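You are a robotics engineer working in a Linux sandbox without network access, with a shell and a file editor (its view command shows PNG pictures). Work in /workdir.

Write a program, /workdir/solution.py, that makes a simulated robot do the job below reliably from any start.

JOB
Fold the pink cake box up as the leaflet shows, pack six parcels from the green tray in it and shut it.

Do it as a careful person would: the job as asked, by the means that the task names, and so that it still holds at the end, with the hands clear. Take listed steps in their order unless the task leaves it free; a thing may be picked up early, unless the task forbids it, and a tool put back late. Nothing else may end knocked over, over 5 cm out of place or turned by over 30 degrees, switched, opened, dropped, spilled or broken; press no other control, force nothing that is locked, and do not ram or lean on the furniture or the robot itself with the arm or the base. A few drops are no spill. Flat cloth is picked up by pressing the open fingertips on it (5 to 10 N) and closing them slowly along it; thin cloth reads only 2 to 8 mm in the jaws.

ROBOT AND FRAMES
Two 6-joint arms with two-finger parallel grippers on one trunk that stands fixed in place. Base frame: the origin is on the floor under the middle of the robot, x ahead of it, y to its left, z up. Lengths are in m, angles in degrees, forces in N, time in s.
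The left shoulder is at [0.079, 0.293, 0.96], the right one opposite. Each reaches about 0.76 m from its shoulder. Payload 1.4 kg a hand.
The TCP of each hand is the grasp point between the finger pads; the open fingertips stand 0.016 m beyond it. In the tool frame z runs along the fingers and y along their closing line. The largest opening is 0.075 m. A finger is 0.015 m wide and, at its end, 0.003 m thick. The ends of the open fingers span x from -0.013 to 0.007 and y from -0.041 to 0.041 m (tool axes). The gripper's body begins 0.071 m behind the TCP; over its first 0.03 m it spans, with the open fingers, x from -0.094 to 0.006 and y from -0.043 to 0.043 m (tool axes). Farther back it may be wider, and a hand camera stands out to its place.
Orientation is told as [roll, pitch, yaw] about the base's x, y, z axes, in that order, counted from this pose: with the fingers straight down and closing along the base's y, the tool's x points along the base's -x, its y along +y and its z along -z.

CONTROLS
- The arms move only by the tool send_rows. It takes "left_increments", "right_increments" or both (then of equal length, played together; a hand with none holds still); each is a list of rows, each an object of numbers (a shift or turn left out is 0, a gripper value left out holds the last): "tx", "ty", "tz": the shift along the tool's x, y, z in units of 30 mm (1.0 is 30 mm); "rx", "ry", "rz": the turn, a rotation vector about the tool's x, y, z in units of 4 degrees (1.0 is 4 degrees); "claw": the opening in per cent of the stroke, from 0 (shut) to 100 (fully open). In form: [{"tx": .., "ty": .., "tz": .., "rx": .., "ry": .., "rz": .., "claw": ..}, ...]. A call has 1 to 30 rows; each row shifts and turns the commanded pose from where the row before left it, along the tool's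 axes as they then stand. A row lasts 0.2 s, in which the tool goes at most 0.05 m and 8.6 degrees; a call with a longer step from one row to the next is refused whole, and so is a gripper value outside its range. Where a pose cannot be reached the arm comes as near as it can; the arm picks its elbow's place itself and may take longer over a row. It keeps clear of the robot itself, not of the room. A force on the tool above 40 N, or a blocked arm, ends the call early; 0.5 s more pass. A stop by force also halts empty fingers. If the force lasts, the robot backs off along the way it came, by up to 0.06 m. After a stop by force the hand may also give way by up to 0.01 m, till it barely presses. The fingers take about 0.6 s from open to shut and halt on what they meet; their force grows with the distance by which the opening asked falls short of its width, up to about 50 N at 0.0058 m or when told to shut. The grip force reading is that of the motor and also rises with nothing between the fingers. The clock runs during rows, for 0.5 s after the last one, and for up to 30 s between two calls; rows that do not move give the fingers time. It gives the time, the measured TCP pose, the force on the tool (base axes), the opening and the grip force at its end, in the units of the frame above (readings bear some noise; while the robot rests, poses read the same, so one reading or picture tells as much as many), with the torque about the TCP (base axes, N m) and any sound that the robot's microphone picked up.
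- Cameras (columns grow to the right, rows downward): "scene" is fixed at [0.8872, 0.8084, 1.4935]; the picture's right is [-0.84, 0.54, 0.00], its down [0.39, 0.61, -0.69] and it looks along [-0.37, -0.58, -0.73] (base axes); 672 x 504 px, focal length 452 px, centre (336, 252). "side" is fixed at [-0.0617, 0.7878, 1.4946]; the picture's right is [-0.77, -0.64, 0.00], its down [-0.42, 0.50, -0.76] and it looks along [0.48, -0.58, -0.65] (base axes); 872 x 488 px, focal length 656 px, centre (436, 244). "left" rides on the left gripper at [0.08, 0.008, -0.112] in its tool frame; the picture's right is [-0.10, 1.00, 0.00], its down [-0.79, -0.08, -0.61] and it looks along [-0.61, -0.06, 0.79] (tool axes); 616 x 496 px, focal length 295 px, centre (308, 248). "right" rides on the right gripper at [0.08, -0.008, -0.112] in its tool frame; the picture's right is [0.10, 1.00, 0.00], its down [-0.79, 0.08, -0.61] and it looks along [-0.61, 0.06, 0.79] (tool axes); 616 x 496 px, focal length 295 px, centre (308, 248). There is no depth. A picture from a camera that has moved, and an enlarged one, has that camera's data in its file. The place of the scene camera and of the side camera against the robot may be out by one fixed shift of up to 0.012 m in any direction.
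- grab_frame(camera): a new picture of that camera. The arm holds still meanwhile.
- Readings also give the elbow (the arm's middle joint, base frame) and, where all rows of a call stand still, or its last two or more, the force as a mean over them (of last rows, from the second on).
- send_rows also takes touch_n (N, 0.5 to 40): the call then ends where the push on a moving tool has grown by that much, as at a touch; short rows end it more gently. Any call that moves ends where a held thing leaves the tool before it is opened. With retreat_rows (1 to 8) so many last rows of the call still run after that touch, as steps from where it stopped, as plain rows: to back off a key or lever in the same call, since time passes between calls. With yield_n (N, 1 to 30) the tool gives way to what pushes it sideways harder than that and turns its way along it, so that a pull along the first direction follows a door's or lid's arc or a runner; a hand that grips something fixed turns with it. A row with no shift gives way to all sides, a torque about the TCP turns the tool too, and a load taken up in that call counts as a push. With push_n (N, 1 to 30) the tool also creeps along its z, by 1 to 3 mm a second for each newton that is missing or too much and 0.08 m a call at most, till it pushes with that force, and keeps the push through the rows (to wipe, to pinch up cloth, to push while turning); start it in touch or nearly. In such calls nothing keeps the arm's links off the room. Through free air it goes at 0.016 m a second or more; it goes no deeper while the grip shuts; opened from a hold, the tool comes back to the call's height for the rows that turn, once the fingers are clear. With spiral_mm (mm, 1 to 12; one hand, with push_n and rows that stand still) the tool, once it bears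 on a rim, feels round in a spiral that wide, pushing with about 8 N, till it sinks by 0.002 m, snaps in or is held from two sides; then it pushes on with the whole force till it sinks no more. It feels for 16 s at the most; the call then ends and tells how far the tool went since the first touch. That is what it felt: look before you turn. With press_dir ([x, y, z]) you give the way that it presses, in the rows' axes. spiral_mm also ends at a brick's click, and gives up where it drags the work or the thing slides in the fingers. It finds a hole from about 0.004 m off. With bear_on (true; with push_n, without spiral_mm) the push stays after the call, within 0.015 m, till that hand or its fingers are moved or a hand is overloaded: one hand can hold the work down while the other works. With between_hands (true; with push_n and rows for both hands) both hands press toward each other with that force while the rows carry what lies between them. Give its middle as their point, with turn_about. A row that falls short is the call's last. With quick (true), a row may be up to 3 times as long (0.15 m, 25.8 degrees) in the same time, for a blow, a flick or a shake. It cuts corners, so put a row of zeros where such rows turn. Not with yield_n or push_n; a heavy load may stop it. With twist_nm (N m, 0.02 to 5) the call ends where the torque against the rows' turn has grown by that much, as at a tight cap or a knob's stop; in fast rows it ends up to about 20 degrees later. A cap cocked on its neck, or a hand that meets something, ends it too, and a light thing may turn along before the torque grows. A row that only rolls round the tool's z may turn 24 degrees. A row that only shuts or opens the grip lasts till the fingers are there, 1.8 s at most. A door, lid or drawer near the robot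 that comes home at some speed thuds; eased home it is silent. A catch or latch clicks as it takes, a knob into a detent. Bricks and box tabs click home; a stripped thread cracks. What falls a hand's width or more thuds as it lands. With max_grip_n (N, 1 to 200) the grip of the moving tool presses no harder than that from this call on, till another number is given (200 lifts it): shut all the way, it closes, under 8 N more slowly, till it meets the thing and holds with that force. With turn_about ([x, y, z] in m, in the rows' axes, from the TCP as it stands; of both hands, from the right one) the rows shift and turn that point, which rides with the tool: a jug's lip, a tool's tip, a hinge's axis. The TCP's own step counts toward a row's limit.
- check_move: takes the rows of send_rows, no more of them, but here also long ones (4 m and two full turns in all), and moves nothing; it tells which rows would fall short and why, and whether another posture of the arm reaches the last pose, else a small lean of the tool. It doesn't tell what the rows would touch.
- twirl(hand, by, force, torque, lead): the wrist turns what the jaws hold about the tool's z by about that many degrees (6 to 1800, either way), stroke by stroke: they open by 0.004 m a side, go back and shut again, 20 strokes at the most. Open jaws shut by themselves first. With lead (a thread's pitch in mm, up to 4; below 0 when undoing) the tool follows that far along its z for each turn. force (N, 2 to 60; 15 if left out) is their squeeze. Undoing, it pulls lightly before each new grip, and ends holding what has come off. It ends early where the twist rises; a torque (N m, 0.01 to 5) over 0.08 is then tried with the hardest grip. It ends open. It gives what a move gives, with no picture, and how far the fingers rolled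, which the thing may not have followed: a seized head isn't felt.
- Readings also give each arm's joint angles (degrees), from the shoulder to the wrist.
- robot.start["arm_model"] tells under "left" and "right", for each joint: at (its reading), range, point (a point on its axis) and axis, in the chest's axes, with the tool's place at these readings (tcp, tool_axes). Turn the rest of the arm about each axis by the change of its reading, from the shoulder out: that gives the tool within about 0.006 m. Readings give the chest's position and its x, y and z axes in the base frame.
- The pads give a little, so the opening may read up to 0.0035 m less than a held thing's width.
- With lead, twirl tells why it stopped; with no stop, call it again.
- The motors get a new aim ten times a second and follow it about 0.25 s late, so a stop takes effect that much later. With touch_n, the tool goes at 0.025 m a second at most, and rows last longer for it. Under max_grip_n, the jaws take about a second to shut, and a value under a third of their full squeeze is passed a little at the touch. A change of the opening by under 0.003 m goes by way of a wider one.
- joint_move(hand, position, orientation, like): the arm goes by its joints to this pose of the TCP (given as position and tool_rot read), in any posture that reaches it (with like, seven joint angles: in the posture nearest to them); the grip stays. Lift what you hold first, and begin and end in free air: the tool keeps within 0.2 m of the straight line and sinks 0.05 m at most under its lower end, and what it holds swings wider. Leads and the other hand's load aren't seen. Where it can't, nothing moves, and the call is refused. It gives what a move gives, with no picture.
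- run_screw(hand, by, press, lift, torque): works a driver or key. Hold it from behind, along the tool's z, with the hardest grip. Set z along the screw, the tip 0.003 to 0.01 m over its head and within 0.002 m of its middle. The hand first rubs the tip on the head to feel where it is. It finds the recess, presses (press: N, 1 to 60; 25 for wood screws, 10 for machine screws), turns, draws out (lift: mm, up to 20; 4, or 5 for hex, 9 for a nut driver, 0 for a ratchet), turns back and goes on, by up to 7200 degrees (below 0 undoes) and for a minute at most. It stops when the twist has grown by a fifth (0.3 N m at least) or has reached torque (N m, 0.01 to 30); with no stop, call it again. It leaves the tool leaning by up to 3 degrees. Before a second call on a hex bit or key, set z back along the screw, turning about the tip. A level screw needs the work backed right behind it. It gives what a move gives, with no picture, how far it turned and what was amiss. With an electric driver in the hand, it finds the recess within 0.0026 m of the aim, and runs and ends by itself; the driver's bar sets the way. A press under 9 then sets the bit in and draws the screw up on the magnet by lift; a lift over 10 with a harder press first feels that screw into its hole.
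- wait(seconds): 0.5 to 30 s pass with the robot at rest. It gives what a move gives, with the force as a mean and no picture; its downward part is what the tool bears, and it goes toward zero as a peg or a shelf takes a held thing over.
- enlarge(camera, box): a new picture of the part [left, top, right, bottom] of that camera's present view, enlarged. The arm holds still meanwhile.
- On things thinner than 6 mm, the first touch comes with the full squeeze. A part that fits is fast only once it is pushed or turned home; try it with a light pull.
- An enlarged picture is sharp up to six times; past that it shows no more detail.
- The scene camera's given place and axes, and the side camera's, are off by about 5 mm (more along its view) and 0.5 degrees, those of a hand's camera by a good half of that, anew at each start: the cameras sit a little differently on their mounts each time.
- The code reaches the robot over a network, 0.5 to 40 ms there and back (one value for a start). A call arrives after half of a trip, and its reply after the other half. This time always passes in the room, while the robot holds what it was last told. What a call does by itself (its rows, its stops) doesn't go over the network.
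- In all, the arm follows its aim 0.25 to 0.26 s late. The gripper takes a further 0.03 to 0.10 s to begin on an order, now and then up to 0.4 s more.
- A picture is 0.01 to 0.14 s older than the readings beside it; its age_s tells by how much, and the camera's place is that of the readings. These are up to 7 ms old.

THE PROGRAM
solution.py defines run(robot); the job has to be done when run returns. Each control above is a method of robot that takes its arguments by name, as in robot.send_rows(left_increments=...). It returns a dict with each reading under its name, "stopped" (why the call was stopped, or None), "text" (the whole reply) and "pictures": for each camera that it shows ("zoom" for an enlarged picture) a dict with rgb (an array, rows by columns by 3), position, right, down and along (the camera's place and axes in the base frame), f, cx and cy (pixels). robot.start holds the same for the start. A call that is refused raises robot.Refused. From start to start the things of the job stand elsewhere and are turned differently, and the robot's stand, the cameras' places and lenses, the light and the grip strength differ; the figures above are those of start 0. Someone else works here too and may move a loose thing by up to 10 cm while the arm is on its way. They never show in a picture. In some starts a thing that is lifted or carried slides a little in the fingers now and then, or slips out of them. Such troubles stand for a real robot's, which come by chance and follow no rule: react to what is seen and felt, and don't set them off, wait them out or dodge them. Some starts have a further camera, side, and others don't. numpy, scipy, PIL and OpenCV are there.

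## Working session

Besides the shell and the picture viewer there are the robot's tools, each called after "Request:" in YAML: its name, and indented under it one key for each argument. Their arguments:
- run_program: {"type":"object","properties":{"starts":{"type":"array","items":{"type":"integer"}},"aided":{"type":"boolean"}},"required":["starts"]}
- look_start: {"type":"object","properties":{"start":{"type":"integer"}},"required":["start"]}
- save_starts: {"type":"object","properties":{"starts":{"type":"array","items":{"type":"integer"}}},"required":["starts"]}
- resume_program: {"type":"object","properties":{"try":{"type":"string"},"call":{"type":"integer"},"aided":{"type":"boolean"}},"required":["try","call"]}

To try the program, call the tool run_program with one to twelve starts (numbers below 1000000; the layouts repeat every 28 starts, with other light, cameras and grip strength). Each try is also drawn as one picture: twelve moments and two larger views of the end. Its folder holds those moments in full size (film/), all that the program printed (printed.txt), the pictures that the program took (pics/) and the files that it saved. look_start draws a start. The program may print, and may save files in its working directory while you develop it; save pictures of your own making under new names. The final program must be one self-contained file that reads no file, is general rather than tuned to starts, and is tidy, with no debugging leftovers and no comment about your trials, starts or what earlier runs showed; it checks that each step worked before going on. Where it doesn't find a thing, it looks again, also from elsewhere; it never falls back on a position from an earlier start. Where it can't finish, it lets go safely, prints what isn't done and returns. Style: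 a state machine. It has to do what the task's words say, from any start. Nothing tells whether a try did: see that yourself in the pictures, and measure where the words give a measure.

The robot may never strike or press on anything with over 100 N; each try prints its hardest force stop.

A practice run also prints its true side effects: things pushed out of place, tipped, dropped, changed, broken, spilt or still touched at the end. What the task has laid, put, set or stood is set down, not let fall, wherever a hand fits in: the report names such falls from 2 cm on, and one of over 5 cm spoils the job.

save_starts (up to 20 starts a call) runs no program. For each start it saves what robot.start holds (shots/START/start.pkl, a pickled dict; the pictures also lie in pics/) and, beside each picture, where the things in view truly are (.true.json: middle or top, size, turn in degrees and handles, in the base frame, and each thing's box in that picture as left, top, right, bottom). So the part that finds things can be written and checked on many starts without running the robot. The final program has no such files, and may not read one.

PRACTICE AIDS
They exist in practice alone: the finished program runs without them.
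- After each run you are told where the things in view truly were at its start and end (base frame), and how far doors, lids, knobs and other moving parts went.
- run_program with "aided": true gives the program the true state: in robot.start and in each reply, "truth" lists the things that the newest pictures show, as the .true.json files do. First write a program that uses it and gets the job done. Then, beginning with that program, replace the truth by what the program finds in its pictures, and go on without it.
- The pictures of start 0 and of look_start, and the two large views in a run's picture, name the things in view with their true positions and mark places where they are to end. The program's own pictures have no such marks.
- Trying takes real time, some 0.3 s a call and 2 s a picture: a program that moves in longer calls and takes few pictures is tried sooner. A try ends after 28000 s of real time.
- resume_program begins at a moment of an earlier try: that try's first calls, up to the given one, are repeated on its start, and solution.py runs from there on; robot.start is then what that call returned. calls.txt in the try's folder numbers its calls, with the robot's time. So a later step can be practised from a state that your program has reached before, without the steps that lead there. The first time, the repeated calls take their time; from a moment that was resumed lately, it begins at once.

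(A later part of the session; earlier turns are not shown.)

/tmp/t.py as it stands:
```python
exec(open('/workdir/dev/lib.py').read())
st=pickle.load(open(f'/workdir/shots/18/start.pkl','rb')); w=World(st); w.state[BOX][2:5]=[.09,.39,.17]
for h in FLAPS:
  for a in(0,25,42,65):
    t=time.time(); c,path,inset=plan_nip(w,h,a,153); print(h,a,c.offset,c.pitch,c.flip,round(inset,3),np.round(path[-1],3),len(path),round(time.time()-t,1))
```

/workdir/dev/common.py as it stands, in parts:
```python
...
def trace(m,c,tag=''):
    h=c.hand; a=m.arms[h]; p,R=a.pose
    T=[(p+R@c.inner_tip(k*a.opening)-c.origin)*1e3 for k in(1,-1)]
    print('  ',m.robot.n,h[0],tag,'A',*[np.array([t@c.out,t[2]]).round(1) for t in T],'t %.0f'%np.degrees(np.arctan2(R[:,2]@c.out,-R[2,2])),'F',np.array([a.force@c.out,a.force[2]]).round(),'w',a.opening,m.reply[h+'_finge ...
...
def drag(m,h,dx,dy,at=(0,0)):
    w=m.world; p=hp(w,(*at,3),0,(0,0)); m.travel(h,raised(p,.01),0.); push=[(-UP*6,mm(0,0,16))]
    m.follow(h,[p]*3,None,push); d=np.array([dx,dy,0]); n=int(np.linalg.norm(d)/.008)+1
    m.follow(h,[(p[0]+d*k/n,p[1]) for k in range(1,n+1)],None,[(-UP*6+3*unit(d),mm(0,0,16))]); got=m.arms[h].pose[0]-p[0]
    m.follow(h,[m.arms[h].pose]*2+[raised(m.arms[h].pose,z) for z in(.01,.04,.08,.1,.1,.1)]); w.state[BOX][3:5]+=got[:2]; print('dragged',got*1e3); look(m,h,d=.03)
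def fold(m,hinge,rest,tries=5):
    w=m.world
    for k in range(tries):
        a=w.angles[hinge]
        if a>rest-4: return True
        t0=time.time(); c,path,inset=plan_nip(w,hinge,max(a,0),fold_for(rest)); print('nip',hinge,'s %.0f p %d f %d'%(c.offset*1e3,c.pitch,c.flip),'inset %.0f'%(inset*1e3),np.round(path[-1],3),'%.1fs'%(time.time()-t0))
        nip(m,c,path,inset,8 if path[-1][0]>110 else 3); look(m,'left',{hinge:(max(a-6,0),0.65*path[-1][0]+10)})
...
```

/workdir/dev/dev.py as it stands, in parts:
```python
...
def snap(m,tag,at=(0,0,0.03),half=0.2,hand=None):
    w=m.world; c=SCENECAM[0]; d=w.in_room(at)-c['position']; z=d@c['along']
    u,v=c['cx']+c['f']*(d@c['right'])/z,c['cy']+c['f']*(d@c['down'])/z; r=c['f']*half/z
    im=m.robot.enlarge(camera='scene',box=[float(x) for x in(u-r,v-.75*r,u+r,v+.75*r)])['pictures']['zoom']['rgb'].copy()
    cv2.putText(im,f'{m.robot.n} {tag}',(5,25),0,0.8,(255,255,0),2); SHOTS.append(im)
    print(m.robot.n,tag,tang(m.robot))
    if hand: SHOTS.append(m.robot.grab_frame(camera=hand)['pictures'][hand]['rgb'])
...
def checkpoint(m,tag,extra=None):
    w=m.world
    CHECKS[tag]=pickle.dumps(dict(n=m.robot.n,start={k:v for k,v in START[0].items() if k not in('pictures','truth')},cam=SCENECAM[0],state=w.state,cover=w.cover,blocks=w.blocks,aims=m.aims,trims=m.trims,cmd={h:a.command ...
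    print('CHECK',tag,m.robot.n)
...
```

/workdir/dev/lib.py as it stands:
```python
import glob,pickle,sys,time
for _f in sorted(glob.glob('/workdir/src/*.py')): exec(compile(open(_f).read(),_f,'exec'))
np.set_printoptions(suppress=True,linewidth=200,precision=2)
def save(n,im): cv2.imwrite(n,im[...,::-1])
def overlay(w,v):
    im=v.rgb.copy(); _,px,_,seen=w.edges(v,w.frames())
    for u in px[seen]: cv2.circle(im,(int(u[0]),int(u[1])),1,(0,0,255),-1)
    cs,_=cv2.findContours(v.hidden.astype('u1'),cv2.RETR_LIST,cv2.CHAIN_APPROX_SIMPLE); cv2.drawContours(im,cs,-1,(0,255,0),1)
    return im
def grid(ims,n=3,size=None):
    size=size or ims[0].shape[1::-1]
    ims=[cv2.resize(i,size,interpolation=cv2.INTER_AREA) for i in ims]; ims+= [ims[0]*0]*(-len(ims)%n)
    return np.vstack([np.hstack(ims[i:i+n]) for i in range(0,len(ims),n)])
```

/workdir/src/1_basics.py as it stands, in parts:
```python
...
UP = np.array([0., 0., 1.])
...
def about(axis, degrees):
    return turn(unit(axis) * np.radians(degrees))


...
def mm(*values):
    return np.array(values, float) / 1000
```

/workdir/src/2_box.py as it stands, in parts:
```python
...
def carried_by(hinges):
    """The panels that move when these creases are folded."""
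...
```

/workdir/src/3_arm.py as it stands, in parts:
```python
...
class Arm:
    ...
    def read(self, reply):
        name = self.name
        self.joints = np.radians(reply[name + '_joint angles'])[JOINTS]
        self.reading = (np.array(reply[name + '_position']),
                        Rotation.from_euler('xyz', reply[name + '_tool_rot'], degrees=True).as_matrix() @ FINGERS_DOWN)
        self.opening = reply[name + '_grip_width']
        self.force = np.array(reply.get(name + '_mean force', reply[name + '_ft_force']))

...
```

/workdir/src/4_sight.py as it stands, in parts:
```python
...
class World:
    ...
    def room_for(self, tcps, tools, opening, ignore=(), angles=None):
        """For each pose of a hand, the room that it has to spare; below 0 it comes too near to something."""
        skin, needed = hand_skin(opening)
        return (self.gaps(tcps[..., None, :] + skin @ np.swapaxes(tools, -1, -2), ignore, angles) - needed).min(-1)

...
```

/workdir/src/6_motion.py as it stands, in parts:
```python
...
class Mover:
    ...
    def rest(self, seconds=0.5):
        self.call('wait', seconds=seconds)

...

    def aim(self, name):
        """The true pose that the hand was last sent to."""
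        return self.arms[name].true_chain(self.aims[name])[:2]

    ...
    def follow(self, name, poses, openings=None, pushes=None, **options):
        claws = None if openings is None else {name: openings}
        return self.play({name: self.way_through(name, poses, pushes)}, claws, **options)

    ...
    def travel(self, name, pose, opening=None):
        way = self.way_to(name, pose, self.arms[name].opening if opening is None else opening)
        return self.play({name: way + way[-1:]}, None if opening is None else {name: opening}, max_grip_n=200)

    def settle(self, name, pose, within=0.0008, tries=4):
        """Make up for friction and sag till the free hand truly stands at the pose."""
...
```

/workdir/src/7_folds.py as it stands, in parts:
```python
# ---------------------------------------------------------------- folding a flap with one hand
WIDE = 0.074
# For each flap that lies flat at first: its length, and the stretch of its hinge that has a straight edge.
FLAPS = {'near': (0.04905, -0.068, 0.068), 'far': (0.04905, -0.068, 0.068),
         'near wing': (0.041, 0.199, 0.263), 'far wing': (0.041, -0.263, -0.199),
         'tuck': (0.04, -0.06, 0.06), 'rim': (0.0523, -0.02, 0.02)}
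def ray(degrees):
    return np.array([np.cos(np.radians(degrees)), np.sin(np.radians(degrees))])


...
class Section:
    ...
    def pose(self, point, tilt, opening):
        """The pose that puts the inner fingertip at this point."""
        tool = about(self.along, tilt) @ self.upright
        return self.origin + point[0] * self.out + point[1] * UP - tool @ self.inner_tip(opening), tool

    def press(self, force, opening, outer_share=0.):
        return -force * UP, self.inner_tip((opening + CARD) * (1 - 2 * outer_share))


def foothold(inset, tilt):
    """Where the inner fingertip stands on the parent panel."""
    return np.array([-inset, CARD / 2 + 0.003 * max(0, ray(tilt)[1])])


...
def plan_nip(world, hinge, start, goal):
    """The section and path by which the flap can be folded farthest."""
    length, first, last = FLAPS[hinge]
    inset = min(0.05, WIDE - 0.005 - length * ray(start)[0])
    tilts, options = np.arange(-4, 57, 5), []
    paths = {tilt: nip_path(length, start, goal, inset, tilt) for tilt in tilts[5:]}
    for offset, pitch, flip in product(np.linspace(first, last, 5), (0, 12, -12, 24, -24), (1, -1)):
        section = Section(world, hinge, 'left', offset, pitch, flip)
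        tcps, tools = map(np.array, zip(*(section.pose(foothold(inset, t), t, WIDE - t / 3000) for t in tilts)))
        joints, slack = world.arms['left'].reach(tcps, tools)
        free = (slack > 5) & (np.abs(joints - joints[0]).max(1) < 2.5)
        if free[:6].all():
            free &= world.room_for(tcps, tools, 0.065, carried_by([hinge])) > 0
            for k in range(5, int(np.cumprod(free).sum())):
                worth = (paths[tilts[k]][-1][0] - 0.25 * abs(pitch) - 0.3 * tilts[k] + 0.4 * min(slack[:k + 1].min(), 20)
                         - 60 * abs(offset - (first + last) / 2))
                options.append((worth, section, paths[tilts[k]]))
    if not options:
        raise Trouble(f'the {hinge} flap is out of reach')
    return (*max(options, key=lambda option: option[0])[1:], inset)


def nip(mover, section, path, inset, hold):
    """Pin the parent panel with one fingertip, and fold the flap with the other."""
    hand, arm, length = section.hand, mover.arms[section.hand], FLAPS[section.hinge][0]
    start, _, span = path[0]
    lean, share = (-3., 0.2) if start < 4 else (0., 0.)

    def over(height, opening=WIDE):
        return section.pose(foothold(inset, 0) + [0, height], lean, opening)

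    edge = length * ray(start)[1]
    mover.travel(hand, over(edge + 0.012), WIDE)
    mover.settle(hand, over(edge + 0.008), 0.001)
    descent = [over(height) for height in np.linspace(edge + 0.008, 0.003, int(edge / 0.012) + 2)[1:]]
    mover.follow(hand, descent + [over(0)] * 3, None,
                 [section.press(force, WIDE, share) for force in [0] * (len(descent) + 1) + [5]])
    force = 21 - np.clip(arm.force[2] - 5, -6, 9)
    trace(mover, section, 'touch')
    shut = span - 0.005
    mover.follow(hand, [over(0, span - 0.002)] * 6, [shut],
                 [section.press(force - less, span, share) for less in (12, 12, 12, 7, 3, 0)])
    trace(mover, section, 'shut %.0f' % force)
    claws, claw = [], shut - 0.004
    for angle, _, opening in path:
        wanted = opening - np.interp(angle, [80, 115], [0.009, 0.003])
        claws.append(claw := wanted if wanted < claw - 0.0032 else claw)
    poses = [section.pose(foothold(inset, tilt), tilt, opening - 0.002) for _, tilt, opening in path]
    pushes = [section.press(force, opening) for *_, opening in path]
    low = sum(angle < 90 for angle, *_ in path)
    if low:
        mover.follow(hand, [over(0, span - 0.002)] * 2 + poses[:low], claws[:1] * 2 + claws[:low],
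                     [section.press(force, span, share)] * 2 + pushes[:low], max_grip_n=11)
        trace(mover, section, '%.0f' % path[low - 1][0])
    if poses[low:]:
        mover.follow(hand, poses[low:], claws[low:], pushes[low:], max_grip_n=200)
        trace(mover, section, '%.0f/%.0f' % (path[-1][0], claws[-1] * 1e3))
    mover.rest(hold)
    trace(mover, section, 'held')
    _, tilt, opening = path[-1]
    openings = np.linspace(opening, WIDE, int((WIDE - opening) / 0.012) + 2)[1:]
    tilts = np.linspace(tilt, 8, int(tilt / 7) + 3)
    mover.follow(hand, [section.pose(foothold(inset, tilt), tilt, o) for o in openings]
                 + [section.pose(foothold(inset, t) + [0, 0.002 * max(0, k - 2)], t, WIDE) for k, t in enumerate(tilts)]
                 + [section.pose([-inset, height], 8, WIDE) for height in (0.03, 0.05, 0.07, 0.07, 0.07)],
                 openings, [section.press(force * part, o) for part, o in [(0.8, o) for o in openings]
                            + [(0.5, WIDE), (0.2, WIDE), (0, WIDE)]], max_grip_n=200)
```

```bash
cd /workdir && python3 - <<'E'
s=open('src/7_folds.py').read()
s=s.replace("section.pose(foothold(inset, t), t, WIDE - t / 3000) for t in tilts","section.pose(foothold(inset, t), t, 0.065) for t in tilts")
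s=s.replace("free &= world.room_for(tcps, tools, 0.065, carried_by([hinge])) > 0","free[1:] &= world.room_for(tcps[1:], tools[1:], 0.065, carried_by([hinge])) > 0")
open('src/7_folds.py','w').write(s)
E
python3 /tmp/t.py
```

```text
near 0 0.0 0 -1 0.02 [66.69 45.25  0.06] 18 0.3
near 25 0.0 0 -1 0.025 [133.61  45.95   0.02] 29 0.3
near 42 0.0 12 -1 0.033 [153.    45.93   0.01] 29 0.3
near 65 0.0 0 -1 0.048 [153.    31.03   0.02] 24 0.2
far 0 0.0 0 1 0.02 [78.46 54.75  0.05] 21 0.3
far 25 0.0 0 1 0.025 [145.24  55.96   0.01] 32 0.3
far 42 0.0 0 1 0.033 [153.    45.93   0.01] 29 0.3
far 65 0.0 0 1 0.048 [153.    31.03   0.02] 24 0.2
near wing 0 0.231 0 1 0.028 [78.46 44.    0.05] 21 0.3
near wing 25 0.199 -12 -1 0.032 [153.    50.95   0.01] 34 0.3
near wing 42 0.231 0 1 0.039 [153.    41.07   0.02] 29 0.3
near wing 65 0.231 0 1 0.05 [153.    30.38   0.03] 24 0.3
far wing 0 -0.231 0 -1 0.028 [94.15 54.5   0.05] 25 0.3
far wing 25 -0.231 0 -1 0.032 [153.    50.95   0.01] 34 0.3
far wing 42 -0.231 0 -1 0.039 [153.    41.07   0.02] 29 0.3
far wing 65 -0.231 0 -1 0.05 [153.    30.38   0.03] 24 0.3
tuck 0 0.0 0 1 0.029 [98.08 55.5   0.04] 26 0.3
tuck 25 0.0 0 1 0.033 [153.    46.07   0.01] 34 0.3
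tuck 42 0.0 0 1 0.039 [153.    36.07   0.02] 29 0.3
tuck 65 0.0 0 1 0.05 [153.    29.13   0.03] 24 0.3
rim 0 0.0 0 -1 0.017 [74.54 55.25  0.06] 20 0.3
rim 25 0.0 0 -1 0.022 [145.24  56.     0.01] 32 0.3
rim 42 0.0 0 -1 0.03 [153.    50.89   0.01] 29 0.3
rim 65 0.0 0 -1 0.047 [153.    31.03   0.02] 24 0.2
```

```bash
cd /workdir && ./b e9 008_start18 cal && mkdir -p bak && cp -r src bak/src_$(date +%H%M)
```

```text
resume call 29
```

Request:
resume_program:
  try: "008_start18"
  call: 29
  aided: true

```text
start 18: the program ran to its end; ended at 305 s after 99 calls; force stops 0; side effects: none; picture: runs/028_start18/film.png
truly, at the start (base frame, m): pink cake box middle [0.433, 0.112, 0.721], turned 5.0 degrees; parcel middle [0.474, -0.32, 0.733], turned 89.0 degrees; pink cake box inside top [0.433, 0.114, 0.723], turned 5.0 degrees; parcel middle [0.481, -0.227, 0.733], turned 82.0 degrees; parcel middle [0.396, -0.315, 0.733], turned 84.0 degrees; parcel middle [0.403, -0.221, 0.733], turned 91.0 degrees; parcel middle [0.318, -0.309, 0.733], turned 88.0 degrees; parcel middle [0.325, -0.215, 0.733], turned 83.0 degrees; pink cake box left front ear middle [0.324, -0.01, 0.721], turned to -0.0 degrees (shut 90.0, open 0.0); pink cake box left side middle [0.315, 0.102, 0.721], turned to 0.0 degrees (shut 90.0, open 0.0); pink cake box front wall middle [0.443, 0.001, 0.721], turned to -0.0 degrees (shut 90.0, open 0.0); pink cake box wall top middle [0.445, -0.026, 0.721], turned to -0.0 degrees (shut 90.0, open 0.0); pink cake box inner wall middle [0.448, -0.054, 0.721], turned to -0.0 degrees (shut 90.0, open 0.0); pink cake box left back ear middle [0.305, 0.212, 0.721], turned to 0.0 degrees (shut 90.0, open 0.0); green tray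 middle [0.399, -0.268, 0.726], turned 86.0 degrees; pink cake box back wall middle [0.424, 0.223, 0.721], turned to -0.0 degrees (shut 90.0, open 0.0)
truly, at the end (base frame, m): pink cake box middle [0.444, 0.162, 0.721], turned 7.0 degrees; parcel middle [0.474, -0.32, 0.733], turned 89.0 degrees; pink cake box inside top [0.444, 0.164, 0.723], turned 7.0 degrees; parcel middle [0.481, -0.227, 0.733], turned 82.0 degrees; parcel middle [0.396, -0.315, 0.733], turned 84.0 degrees; parcel middle [0.403, -0.221, 0.733], turned 91.0 degrees; parcel middle [0.318, -0.309, 0.733], turned 88.0 degrees; parcel middle [0.325, -0.215, 0.733], turned 83.0 degrees; pink cake box right side middle [0.561, 0.177, 0.728], turned to 16.2 degrees (shut 90.0, open 0.0); pink cake box right front ear middle [0.575, 0.065, 0.728], turned to 0.3 degrees (shut 90.0, open 0.0); pink cake box right back ear middle [0.547, 0.287, 0.728], turned to 0.2 degrees (shut 90.0, open 0.0); pink cake box front wall middle [0.458, 0.052, 0.722], turned to 0.3 degrees (shut 90.0, open 0.0); pink cake box back wall middle [0.43, 0.273, 0.722], turned to 0.0 degrees (shut 90.0, open 0.0); pink cake box wall top middle [0.461, 0.024, 0.722], turned to -0.1 degrees (shut 90.0, open 0.0); box leaflet middle [0.76, 0.093, 0.853], turned -105.0 degrees; pink cake box inner wall middle [0.464, -0.003, 0.722], turned to -0.0 degrees (shut 90.0, open 0.0)
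truly, parts that move: pink cake box left front ear turns from 90 (shut) to 0 (open) degrees: -0 at the start, -1.6 to -0 on the way, -1.3 at the end; pink cake box left side turns from 90 (shut) to 0 (open) degrees: 0 at the start, 0 to 135.1 on the way, 79.2 at the end; pink cake box front wall turns from 90 (shut) to 0 (open) degrees: -0 at the start, -0 to 0.3 on the way, 0.3 at the end; pink cake box wall top turns from 90 (shut) to 0 (open) degrees: -0 at the start, -0.1 to -0 on the way, -0.1 at the end; pink cake box inner wall turns from 90 (shut) to 0 (open) degrees: -0 at the start, -0 to -0 on the way, -0 at the end; pink cake box left back ear turns from 90 (shut) to 0 (open) degrees: 0 at the start, -1.6 to 0.2 on the way, -1.3 at the end; pink cake box back wall turns from 90 (shut) to 0 (open) degrees: -0 at the start, -0 to 0.2 on the way, 0 at the end; pink cake box left lid wing turns from 90 (shut) to 0 (open) degrees: 0 at the start, 0 to 0.1 on the way, 0.1 at the end
```

```bash
cd /workdir && ./p
```

```text
/workdir/runs/028_start18
dragged [-37.95  53.8    0.76]
34 fit 0.86 285 [397.3 154.1] 4.7 [([0.403, 0.153], 5.0)] {}
nip near s 0 p 0 f -1 inset 20 [66.73 45.25  0.06] 0.3s
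   38 l touch A [-18.7   2. ] [54.9 -0.8] t -2 F [ 2. 14.] w 0.0736 0.2 = 0.1
   39 l shut 12 A [-15.8   1.5] [49.2 -0.7] t -2 F [ 4. 24.] w 0.065 7.0 = 0.4
   40 l 67 A [-18.7   1.8] [16.2 36.9] t 45 F [6. 8.] w 0.0495 0.1 = 14.4
   41 l held A [-18.8   1.9] [16.1 37.1] t 45 F [6. 8.] w 0.0495 0.2 = 14.4
43 fit 0.99 184 [395.8 156.1] 4.9 [([0.403, 0.154], 5.0)] {'near': (14.1, 14.4)}
nip near s 34 p 0 f 1 inset 21 [85.59 49.5   0.05] 0.3s
   47 l touch A [-17.8   2. ] [56.  4.] t 2 F [ 3. 19.] w 0.0739 0.2 = 14.4
   48 l shut 12 A [-16.    1.2] [48.7  3. ] t 2 F [ 4. 25.] w 0.0647 0.0 = 15.0
   49 l 86 A [-20.2   1.3] [ 9.4 35.9] t 49 F [5. 8.] w 0.0455 0.1 = 15.8
   50 l held A [-20.5   1.3] [ 9.  35.9] t 50 F [5. 9.] w 0.0455 0.0 = 15.8
52 fit 0.78 189 [405.9 157.8] 4.9 [([0.412, 0.156], 5.0)] {'near': (13.4, 15.8)}
nip near s 0 p 12 f 1 inset 21 [85.26 50.    0.05] 0.3s
   55 l touch A [-18.    1.4] [55.5  3. ] t 1 F [ 5. 19.] w 0.0736 0.2 = 15.8
   56 l shut 12 A [-16.8   0.7] [48.5  2.1] t 1 F [ 2. 21.] w 0.0653 2.3 = 16.0
   57 l 85 A [-19.8   1.6] [ 9.8 36.7] t 50 F [5. 8.] w 0.0459 1.0 = 61.1
   58 l held A [-19.7   2. ] [ 9.8 37.2] t 50 F [6. 8.] w 0.0459 0.1 = 61.1
60 fit 0.80 228 [422.6 158.7] 5.6 [([0.429, 0.157], 5.0)] {'near': (30.1, 31.6)}
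nip near s 0 p 0 f -1 inset 27 [125.31  36.04   0.02] 0.3s
   65 l touch A [-23.7   2.1] [50.2  2.9] t 1 F [ 2. 10.] w 0.0739 0.1 = 31.6
   66 l shut 16 A [-21.7   0.7] [43.3  1.6] t 1 F [ 4. 25.] w 0.065 1.4 = 32.1
   67 l 90 A [-24.4   1.4] [12.7 27.1] t 35 F [-2. 18.] w 0.0452 3.3 = 90.9
   68 l 125/19 A [-14.5  16.1] [ 2.  29.9] t 40 F [-3. 27.] w 0.0215 27.9 = 85.0
   69 l held A [-14.5  16.1] [ 2.  29.9] t 40 F [-3. 27.] w 0.0215 26.9 = 85.3
71 fit 0.57 163 [440.7 168.2] 6.4 [([0.444, 0.166], 7.0)] {'near': (32.9, 45.0)}
nip near s 0 p 12 f 1 inset 28 [133.7   46.06   0.02] 0.3s
   74 l touch A [-24.9   1.3] [48.7  2.5] t 1 F [ 4. 14.] w 0.0736 0.1 = 45.0
   75 l shut 12 A [-24.1   0.9] [40.6  1.7] t 1 F [ 1. 17.] w 0.0647 0.1 = 44.8
   76 l 87 A [-24.2   2.4] [13.7 23.1] t 29 F [-1. 12.] w 0.0432 2.6 = 92.0
   77 l 134/17 A [-25.1   1.1] [-13.6  13.3] t 47 F [6. 8.] w 0.0168 1.7 = 134.9
   78 l held A [-25.2   1.2] [-13.9  13.2] t 47 F [5. 9.] w 0.0165 0.7 = 135.1
80 fit 0.64 213 [438.5 165.4] 7.7 [([0.446, 0.164], 7.0)] {'near': (76.4, 79.7)}
CHECK near 80
81 near ls=79.7 lbe=-1.4 lfe=-1.3 | [([0.446, 0.164, 0.721], 7.0, 0)]
nip far s -34 p 0 f 1 inset 20 [78.54 54.75  0.05] 0.4s
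   84 l touch A [-20.    2.7] [53.2 -1.4] t -3 F [ 2. 11.] w 0.0733 0.1 = 0.2
   85 l shut 15 A [-13.7  -0.7] [50.7 -3.2] t -2 F [-2. 19.] w 0.0644 0.1 = 0.2
   86 l 79 A [-19.7  -0.5] [ 6.9 36. ] t 54 F [ 4. 12.] w 0.0452 0.0 = 0.1
   87 l held A [-19.6  -0.6] [ 7.  35.9] t 54 F [ 2. 12.] w 0.0452 0.0 = 0.1
89 fit 0.88 182 [441.2 163. ] 7.7 [([0.446, 0.164], 7.0)] {'far': (-0.1, 0.1)}
nip far s 0 p -12 f 1 inset 20 [78.51 54.75  0.05] 0.4s
   92 l touch A [-20.9   2.3] [53.2 -1.8] t -3 F [-4. 12.] w 0.0742 0.1 = 0.1
   93 l shut 14 A [-14.1  -1.4] [49.9 -3.7] t -2 F [ 0. 20.] w 0.064 0.0 = 0.1
   94 l 79 A [-19.5  -1.8] [ 7.1 34.3] t 54 F [3. 9.] w 0.0449 0.1 = 0.5
   95 l held A [-19.3  -1.5] [ 7.2 34.8] t 54 F [ 4. 10.] w 0.0449 0.0 = 0.5
97 fit 0.89 198 [443.5 163.1] 7.9 [([0.449, 0.164], 8.0)] {'far': (1.1, 0.5)}
nip far s 0 p -12 f 1 inset 20 [77.11 53.5   0.05] 0.3s
   100 l touch A [-20.2   2.2] [53.3 -1.7] t -3 F [-8. 10.] w 0.0736 0.1 = 0.5
   101 l shut 16 A [-14.6  -1.2] [48.8 -3.7] t -2 F [ 0. 19.] w 0.0634 0.0 = 0.5
   102 l 77 A [-21.8  -2.9] [ 7.1 34.8] t 53 F [ 4. 11.] w 0.0475 0.1 = 0.1
   103 l held A [-20.5  -1.5] [ 6.2 33.8] t 53 F [ 3. 11.] w 0.0442 0.1 = 0.1
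105 fit 0.90 197 [444.2 161.9] 8.0 [([0.45, 0.163], 8.0)] {'far': (0.1, 0.1)}
nip far s 0 p -12 f 1 inset 20 [78.56 54.75  0.05] 0.4s
   111 l touch A [-24.1   2.9] [49.4 -1.7] t -3 F [ 2. 12.] w 0.0736 0.0 = 0.1
   112 l shut 14 A [-17.   -0.8] [46.4 -3.4] t -2 F [-1. 17.] w 0.0634 0.1 = 0.0
   113 l 79 A [-22.8  -1.5] [ 4.  34.9] t 54 F [3. 9.] w 0.0452 0.1 = 0.5
   114 l held A [-22.5  -1. ] [ 4.2 35.5] t 54 F [ 3. 10.] w 0.0452 0.0 = 0.5
116 fit 0.87 199 [442.6 161.6] 7.8 [([0.448, 0.163], 8.0)] {'far': (1.5, 0.5)}
nip far s 0 p -12 f 1 inset 20 [77.28 53.75  0.05] 0.4s
   122 l touch A [-23.7   3.2] [49.5 -1.5] t -4 F [-6.  9.] w 0.0733 0.0 = 0.4
   123 l shut 17 A [-17.5  -1.3] [46.9 -4. ] t -2 F [ 1. 22.] w 0.0644 0.0 = 0.4
   124 l 77 A [-24.9  -3.2] [ 2.8 32.2] t 52 F [ 4. 11.] w 0.0449 0.0 = 16.2
   125 l held A [-24.2  -2.5] [ 3.4 32.9] t 52 F [ 3. 12.] w 0.0449 0.0 = 16.2
127 fit 0.89 194 [438.1 161. ] 7.2 [([0.444, 0.162], 7.0)] {'far': (15.8, 16.2)}
CHECK far 127
128 far rs=16.2 | [([0.444, 0.162, 0.721], 7.0, 0)]
```

```bash
cd /workdir && cat dev/e7.py dev/e8.py dev/e10.py; sed -n '/^def lift/,/^def take/p' runs/027_start18/solution.py; ./p 027 | head -60
```

```text
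def experiment(m,extra):
    w=m.world; h='left'; L=49.05
    for name,part,uA,F,S,flip,s,pitch in (('near','left side',-20,28,18,-1,0,0),):
        c=Crease(w,name,s,pitch,flip); at=w.in_box(c.o)
        op=L-uA+5
        P=lambda z:c.pose(uA-1,1.5+z,-2.2,-op/2)
        A=lambda op,k=1:(-UP*F*k,mm(0,-flip*(op/2+1.5),16))
        m.travel({h:P(15)},{h:op/1e3},height=0.1); m.settle(h,P(6))
        rows(m,h,[P(3),P(0),P(0),P(0),P(0)],push=[A(op,k) for k in(0,.2,.6,1,1)]); c.tips(m,h,'pressed'); joints(m,h)
        p,op=span(c,L,0,uA,0)
        rows(m,h,[p]*7,[0],[A(op)],max_grip_n=S); c.tips(m,h,'shut')
        for tt in ((3,7,12,17,22,27),(32,37,42,47)):
            SS=[span(c,L,t,uA+t/12,0) for t in tt]; p,op=SS[-1]; rows(m,h,[x[0] for x in SS],None,[A(x[1]) for x in SS]); c.tips(m,h,str(tt[-1])); joints(m,h)
        rows(m,h,[p,raised(p,.003)],[75],[A(op,.5),A(op,0)],max_grip_n=200); m.line(h,[(p[0]-.03*p[1][:,2]+.02*UP,p[1])]); c.tips(m,h,'released')
        checkpoint(m,name)
def experiment(m,extra):
    w=m.world; h='left'; L=49.05
    m.rest(); w.box_may_move(.005,2); w.expect('near',now(m,'left side'),3); print(w.fit_box(m.view(h)),w.box_place,w.angles['near'])
    c=Crease(w,'near',0,0,-1); at=w.in_box(c.o)
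    for goal,hold in ((90,0),(90,10),(110,0),(122,0),(122,30)):
        a=now(m,'left side'); lean=min(38,90-a); r=take(m,h,c,L,a,lean); th=90-lean
        swing(m,h,c,th,goal,r)
        if hold: m.rest(hold); c.tips(m,h,'held')
        snap(m,str(goal),at,.13)
        swing(m,h,c,goal,max(55,goal-45),r)
        m.grip(h,.06); c.tips(m,h,'open'); m.line(h,[raised(m.aim(h),.04)])
        t=[t for t in m.robot.truth if t['name']=='pink cake box'][0]; print(t['centre'],t['yaw'],tang(m.robot))
        w.box_may_move(.005,2); w.expect('near',now(m,'left side'),3); print(w.fit_box(m.view(h)),w.box_place,w.angles['near']); c=Crease(w,'near',0,0,-1)
    checkpoint(m,'near')
def experiment(m,extra):
    w=m.world; h='left'
    T=lambda: [t['centre'][:2] for t in m.robot.truth if t['name']=='pink cake box'][0]
    def go(h,tip,hd,lean,F,n=3,**o):
        p=hp(w,tip,hd,lean); s=m.aim(h); rows(m,h,[between(PREV.get(h,p),p,k) for k in np.linspace(0,1,n+1)[1:]],None,[(-UP*F,mm(0,0,16))],**o); PREV[h]=p
    PREV={}
    # gripper timing in air
    for claw,n,S in ((67,3,10),(60,3,10),(56,1,10),(49,3,14),(45,3,200),(43,3,200),(41,3,10)):
        t=m.reply['time']; p=m.aim(h); rows(m,h,[raised(p,.0005*(k%2)+.0003) for k in range(n)],[claw],max_grip_n=S); a=m.arms[h].opening; dt=m.reply['time']-t; m.rest(1); print('grip',claw,n,S,'dt %.1f'%dt,a,m.arms[h].opening)
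    m.travel({h:hp(w,(-40,60,20),-90,(0,0))},{h:0},height=0.06); m.line(h,[hp(w,(-40,60,8),-90,(0,0))],max_grip_n=200)
    for y in (30,60): go(h,(-40,y,8),-90,(0,0),0,10); show(m,h,'air')
    for F in (0,5,10,15): go(h,(-40,60,3),-90,(0,0),F); show(m,h,'F%d'%F)
    for y in (20,80): go(h,(-40,y,3),-90,(0,0),15,15); show(m,h,'drag'); print(T())
    m.rest(3); show(m,h,'3s'); print(T())
    go(h,(-40,65,3),-90,(0,0),15,5)
    m.travel({'right':hp(w,(-20,-150,20),70,(20,20))},{'right':0},height=0.1)
    go('right',(-20,-150,3),70,(20,20),0); go('right',(-20,-150,3),70,(20,20),25); show(m,'right'); print(T())
    go(h,(-40,65,3),-90,(0,0),5,3)
    for y in (115,40): go(h,(-40,y,3),-90,(0,0),5,15); show(m,h,'slide'); show(m,'right'); print(T())
    m.rest(3); show(m,h,'3s'); print(T())
def lift(m,h,c,L,top,F=23,S=18):
    uA=L-69.; op=74
    P=lambda z:c.pose(uA-1,1.5+z,-3.5,-op/2)
    A=lambda op,k=1,b=0:(-UP*F*k,mm(c.tipx,-c.flip*(op/2+1.5)*(1-2*b),16))
    m.travel({h:P(15)},{h:op/1e3},height=0.1); m.settle(h,P(7))
    rows(m,h,[P(4),P(1),P(0),P(0),P(0),P(0),P(0)],push=[A(op,k,.3) for k in(0,0,0,.2,.6,1,1)]); c.tips(m,h,'pressed')
    op=L-uA; p=c.pose(uA,1.5,-3.5,-op/2)
    rows(m,h,[p]*6,[0],[A(op,1,.25)],max_grip_n=S); c.tips(m,h,'shut')
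    SS=[span(c,L,t,uA+t/20,0) for t in [0,3]+list(np.linspace(7,top,int((top-7)/5)+1))]; p,op=SS[-1]; rows(m,h,[x[0] for x in SS],None,[A(x[1]) for x in SS]); c.tips(m,h,'top')
    ok=m.reply[h+'_finger_force']>3
    p=p[0]+p[1]@mm(0,c.flip*(74-op)/2,0),p[1]
    rows(m,h,[p]*5+[raised(p,.005)],[74],[A(74,k) for k in(1,1,.7,.35,0)],max_grip_n=200); c.tips(m,h,'open'); m.line(h,[raised(p,.04)]); c.tips(m,h,'released')
    return ok
def take(m,h,c,L,a,lean,op=44):
/workdir/runs/027_start18
grip 67 3 10 dt 1.9 0.0716 0.0686
grip 60 3 10 dt 1.8 0.0597 0.0597
grip 56 1 10 dt 1.2 0.0554 0.0554
grip 49 3 14 dt 1.3 0.0495 0.0495
grip 45 3 200 dt 1.4 0.0446 0.0446
grip 43 3 200 dt 1.1 0.0426 0.0426
grip 41 3 10 dt 1.7 0.0426 0.0406
   46 l air tip [-39.1  29.1   9.2] err [ 0.8 -0.9  1.3] [-0.2 -0.4 -0.6] F [-2.5  1.9  1.3] w 0.0 40.6
   47 l air tip [-42.1  62.1   7.3] err [-1.9  1.9 -0.7] [0.5 0.6 0.5] F [ 2.5 -2.1 -1.4] w 0.0 39.9
   48 l F0 tip [-40.6  60.7   5.4] err [-0.5  0.6  2.4] [0.2 0.2 0.4] F [0.3 0.1 2.3] w 0.0 40.0
   49 l F5 tip [-41.3  59.7   4.2] err [0.2 1.  4. ] [ 0.7 -0.2  0.3] F [ 1.3 -1.3  8.7] w 0.0 39.7
   50 l F10 tip [-41.6  60.    3.3] err [1.4 2.6 5.9] [ 1.2 -0.5  0.3] F [ 0.1 -1.  13.6] w 0.0 40.4
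   51 l F15 tip [-41.8  60.3   2.8] err [2.9 4.2 8.1] [ 1.7 -0.8  0.4] F [-1.4  0.4 16.7] w 0.0 40.7
   52 l drag tip [-44.3  39.5   3.7] err [ 0.3 21.7  9.9] [ 5.9 -0.3 -0.5] F [-1.   7.9 13.7] w 0.0 40.2
[0.433, 0.097]
   53 l drag tip [-45.3  50.6   1.9] err [ -0.2 -23.2   6.7] [-5.6  0.9  0.8] F [ -2.2 -10.8  23.8] w 0.0 40.1
[0.433, 0.098]
   54 l 3s tip [-45.2  51.    1.9] err [ -0.  -22.7   6.7] [-5.8  0.8  0.8] F [-2.4 -9.3 23.8] w 0.0 40.3
[0.433, 0.099]
   58 r  tip [ -19.5 -153.4   -3. ] err [42.8 20.4 20.9] [ 4.1 -9.6  0.6] F [-1.3 -1.3 24.5] w 0.0 38.2
[0.433, 0.099]
   60 l slide tip [-39.3  72.7   3.1] err [  2.6 -37.8   2.4] [-10.1   0.5   0.5] F [ -2.3 -12.9  15.5] w 0.0 40.3
   60 r  tip [ -19.  -153.1   -2.8] err [43.4 20.6 21.1] [ 4.2 -9.7  0.6] F [-0.9 -0.5 24.8] w 0.0 38.2
[0.434, 0.099]
   61 l slide tip [-41.   47.5   4.5] err [0.4 8.2 4.4] [ 2.3 -0.7 -0.4] F [-2.1  3.8  4.3] w 0.0 40.1
   61 r  tip [ -18.8 -153.3   -2.6] err [43.5 20.4 21.3] [ 4.2 -9.7  0.5] F [-1.  -0.2 24.9] w 0.0 38.6
[0.434, 0.099]
   62 l 3s tip [-41.1  46.8   4.5] err [0.4 7.5 4.4] [ 2.2 -0.7 -0.3] F [-1.7  3.5  3.4] w 0.0 40.2
[0.434, 0.099]
```

```bash
cd /workdir
python3 - <<'E'
s=open('src/7_folds.py').read()
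a=s.index("def nip(mover")
s=s[:a]+'''def nip(mover, section, path, inset, hold):
    """Pin the parent panel with one fingertip, and fold the flap with the other."""
    hand, arm, length = section.hand, mover.arms[section.hand], FLAPS[section.hinge][0]
    start, _, span = path[0]
    lean, share = (-2.8, 0.2) if start < 4 else (0., 0.)
    least = path[-1][2] - (0.002 if path[-1][0] > 110 else 0.008)

    def over(height, opening=WIDE):
        return section.pose(foothold(inset, 0) + [0, height], lean, opening)

    edge = length * ray(start)[1]
    mover.travel(hand, over(edge + 0.012), WIDE)
    mover.settle(hand, over(edge + 0.008), 0.001)
    descent = [over(height) for height in np.linspace(edge + 0.008, 0.003, int(edge / 0.012) + 2)[1:]]
    mover.follow(hand, descent + [over(0)] * 3, None,
                 [section.press(force, WIDE, share, 0) for force in [0] * (len(descent) + 1) + [5, 10]])
    trace(mover, section, 'touch')
    mover.follow(hand, [over(0, span - 0.001)] * 3, [least], [section.press(13, span, share)], max_grip_n=9)
    for _ in range(5):
        trace(mover, section, 'shut')
        if mover.squeeze(hand) > 5 or arm.opening < span - 0.012:
            break
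        mover.follow(hand, [over(0, arm.opening)], None, [section.press(15, span, share)])
    force = PIN
    mover.follow(hand, [over(0, arm.opening)] * 3, None, [section.press(force - less, span, share) for less in (6, 3, 0)], max_grip_n=12)
    trace(mover, section, 'pressed')
    angles, tilts, spans = np.transpose(path)
    times = np.r_[0, np.cumsum(np.maximum(-np.diff(spans) / 0.0024, np.diff(tilts) / 18) + 0.01)]
    clock = 0
    while clock < times[-1]:
        rows = clock + np.linspace(0, 1.9, 9)[1:]
        openings = np.maximum(arm.opening + np.interp(rows, times, spans) - np.interp(clock, times, spans), least)
        mover.follow(hand, [section.pose(foothold(inset, t), t, o) for t, o in zip(np.interp(rows, times, tilts), openings)],
                     None, [section.press(force, o) for o in openings])
        clock = rows[-1]
        force = np.clip(force + 0.5 * (np.clip(arm.force[2], 21, 31) - arm.force[2]), PIN - 6, PIN + 8)
        trace(mover, section, '%.0f/%.0f F%.0f' % (np.interp(clock, times, angles), 1e3 * np.interp(clock, times, spans), force))
    mover.rest(hold)
    trace(mover, section, 'held')
    tilt, opening = tilts[-1], arm.opening
    openings = np.linspace(opening, WIDE, int((WIDE - opening) / 0.012) + 2)[1:]
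    tilts = np.linspace(tilt, 8, int(tilt / 7) + 3)
    mover.follow(hand, [section.pose(foothold(inset, tilt), tilt, o) for o in openings]
                 + [section.pose(foothold(inset, t) + [0, 0.002 * max(0, k - 2)], t, WIDE) for k, t in enumerate(tilts)]
                 + [section.pose([-inset, height], 8, WIDE) for height in (0.03, 0.05, 0.07, 0.07, 0.07)],
                 openings, [section.press(force * part, o, 0, 0) for part, o in [(0.6, o) for o in openings]
                            + [(0.4, WIDE), (0.2, WIDE), (0, WIDE)]], max_grip_n=200)
'''
s=s.replace('''    def press(self, force, opening, outer_share=0.):
        return -force * UP,''','''    def press(self, force, opening, outer_share=0., inward=0.2):
        return -force * (UP + inward * self.out),''').replace("WIDE = 0.074\n","WIDE = 0.074\nPIN = 23\n")
open('src/7_folds.py','w').write(s)
s=open('src/6_motion.py').read()
s=s.replace('''    def aim(self, name):''','''    def squeeze(self, name):
        return self.reply[name + '_finger_force']

    def aim(self, name):''')
open('src/6_motion.py','w').write(s)
E
cat > dev/e9.py <<'E'
def experiment(m,extra):
    w=m.world
    w.blocks['tray']=(np.array([.399,-.268,.72]),about(UP,86),mm(100,130,25))
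    drag(m,'left',-.04,.06); checkpoint(m,'dragged')
    fold(m,'near',93,3); checkpoint(m,'near'); snap(m,'near')
    fold(m,'far',93,3); checkpoint(m,'far'); snap(m,'far')
E
./b e9 008_start18 cal
```

```text
resume call 29
```

Request:
resume_program:
  try: "008_start18"
  call: 29
  aided: true

```text
start 18: the program ran to its end; ended at 273 s after 108 calls; force stops 0; side effects: none; picture: runs/029_start18/film.png
truly, at the start (base frame, m): pink cake box middle [0.433, 0.112, 0.721], turned 5.0 degrees; parcel middle [0.474, -0.32, 0.733], turned 89.0 degrees; pink cake box inside top [0.433, 0.114, 0.723], turned 5.0 degrees; parcel middle [0.481, -0.227, 0.733], turned 82.0 degrees; parcel middle [0.396, -0.315, 0.733], turned 84.0 degrees; parcel middle [0.403, -0.221, 0.733], turned 91.0 degrees; parcel middle [0.318, -0.309, 0.733], turned 88.0 degrees; parcel middle [0.325, -0.215, 0.733], turned 83.0 degrees; pink cake box left front ear middle [0.324, -0.01, 0.721], turned to -0.0 degrees (shut 90.0, open 0.0); pink cake box left side middle [0.315, 0.102, 0.721], turned to 0.0 degrees (shut 90.0, open 0.0); pink cake box front wall middle [0.443, 0.001, 0.721], turned to -0.0 degrees (shut 90.0, open 0.0); pink cake box wall top middle [0.445, -0.026, 0.721], turned to -0.0 degrees (shut 90.0, open 0.0); pink cake box inner wall middle [0.448, -0.054, 0.721], turned to -0.0 degrees (shut 90.0, open 0.0); pink cake box left back ear middle [0.305, 0.212, 0.721], turned to 0.0 degrees (shut 90.0, open 0.0); green tray middle [0.399, -0.268, 0.726], turned 86.0 degrees; pink cake box back wall middle [0.424, 0.223, 0.721], turned to -0.0 degrees (shut 90.0, open 0.0)
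truly, at the end (base frame, m): pink cake box middle [0.401, 0.155, 0.721], turned 2.0 degrees; parcel middle [0.474, -0.32, 0.733], turned 89.0 degrees; pink cake box inside top [0.401, 0.156, 0.723], turned 2.0 degrees; parcel middle [0.481, -0.227, 0.733], turned 82.0 degrees; parcel middle [0.396, -0.315, 0.733], turned 84.0 degrees; parcel middle [0.403, -0.221, 0.733], turned 91.0 degrees; parcel middle [0.318, -0.309, 0.733], turned 88.0 degrees; parcel middle [0.325, -0.215, 0.733], turned 83.0 degrees; pink cake box right side middle [0.497, 0.158, 0.746], turned to 84.6 degrees (shut 90.0, open 0.0); pink cake box right front ear middle [0.504, 0.046, 0.746], turned to -5.9 degrees (shut 90.0, open 0.0); pink cake box right back ear middle [0.496, 0.269, 0.746], turned to -5.8 degrees (shut 90.0, open 0.0); pink cake box front wall middle [0.405, 0.043, 0.722], turned to 0.3 degrees (shut 90.0, open 0.0); pink cake box back wall middle [0.397, 0.266, 0.722], turned to 0.0 degrees (shut 90.0, open 0.0); pink cake box wall top middle [0.406, 0.015, 0.722], turned to -0.1 degrees (shut 90.0, open 0.0); pink cake box left side middle [0.303, 0.151, 0.746], turned to 82.8 degrees (shut 90.0, open 0.0); pink cake box inner wall middle [0.407, -0.012, 0.722], turned to -0.1 degrees (shut 90.0, open 0.0)
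truly, parts that move: pink cake box left front ear turns from 90 (shut) to 0 (open) degrees: -0 at the start, -12.4 to 0.6 on the way, 0.6 at the end; pink cake box left side turns from 90 (shut) to 0 (open) degrees: 0 at the start, 0 to 140.5 on the way, 82.8 at the end; pink cake box front wall turns from 90 (shut) to 0 (open) degrees: -0 at the start, -0 to 0.7 on the way, 0.3 at the end; pink cake box wall top turns from 90 (shut) to 0 (open) degrees: -0 at the start, -0.1 to -0 on the way, -0.1 at the end; pink cake box inner wall turns from 90 (shut) to 0 (open) degrees: -0 at the start, -0.1 to -0 on the way, -0.1 at the end; pink cake box left back ear turns from 90 (shut) to 0 (open) degrees: 0 at the start, -12.3 to 0.7 on the way, 0.7 at the end; pink cake box back wall turns from 90 (shut) to 0 (open) degrees: -0 at the start, -0 to 0.2 on the way, 0 at the end; pink cake box left lid wing turns from 90 (shut) to 0 (open) degrees: 0 at the start, 0 to 0 on the way, 0 at the end
```

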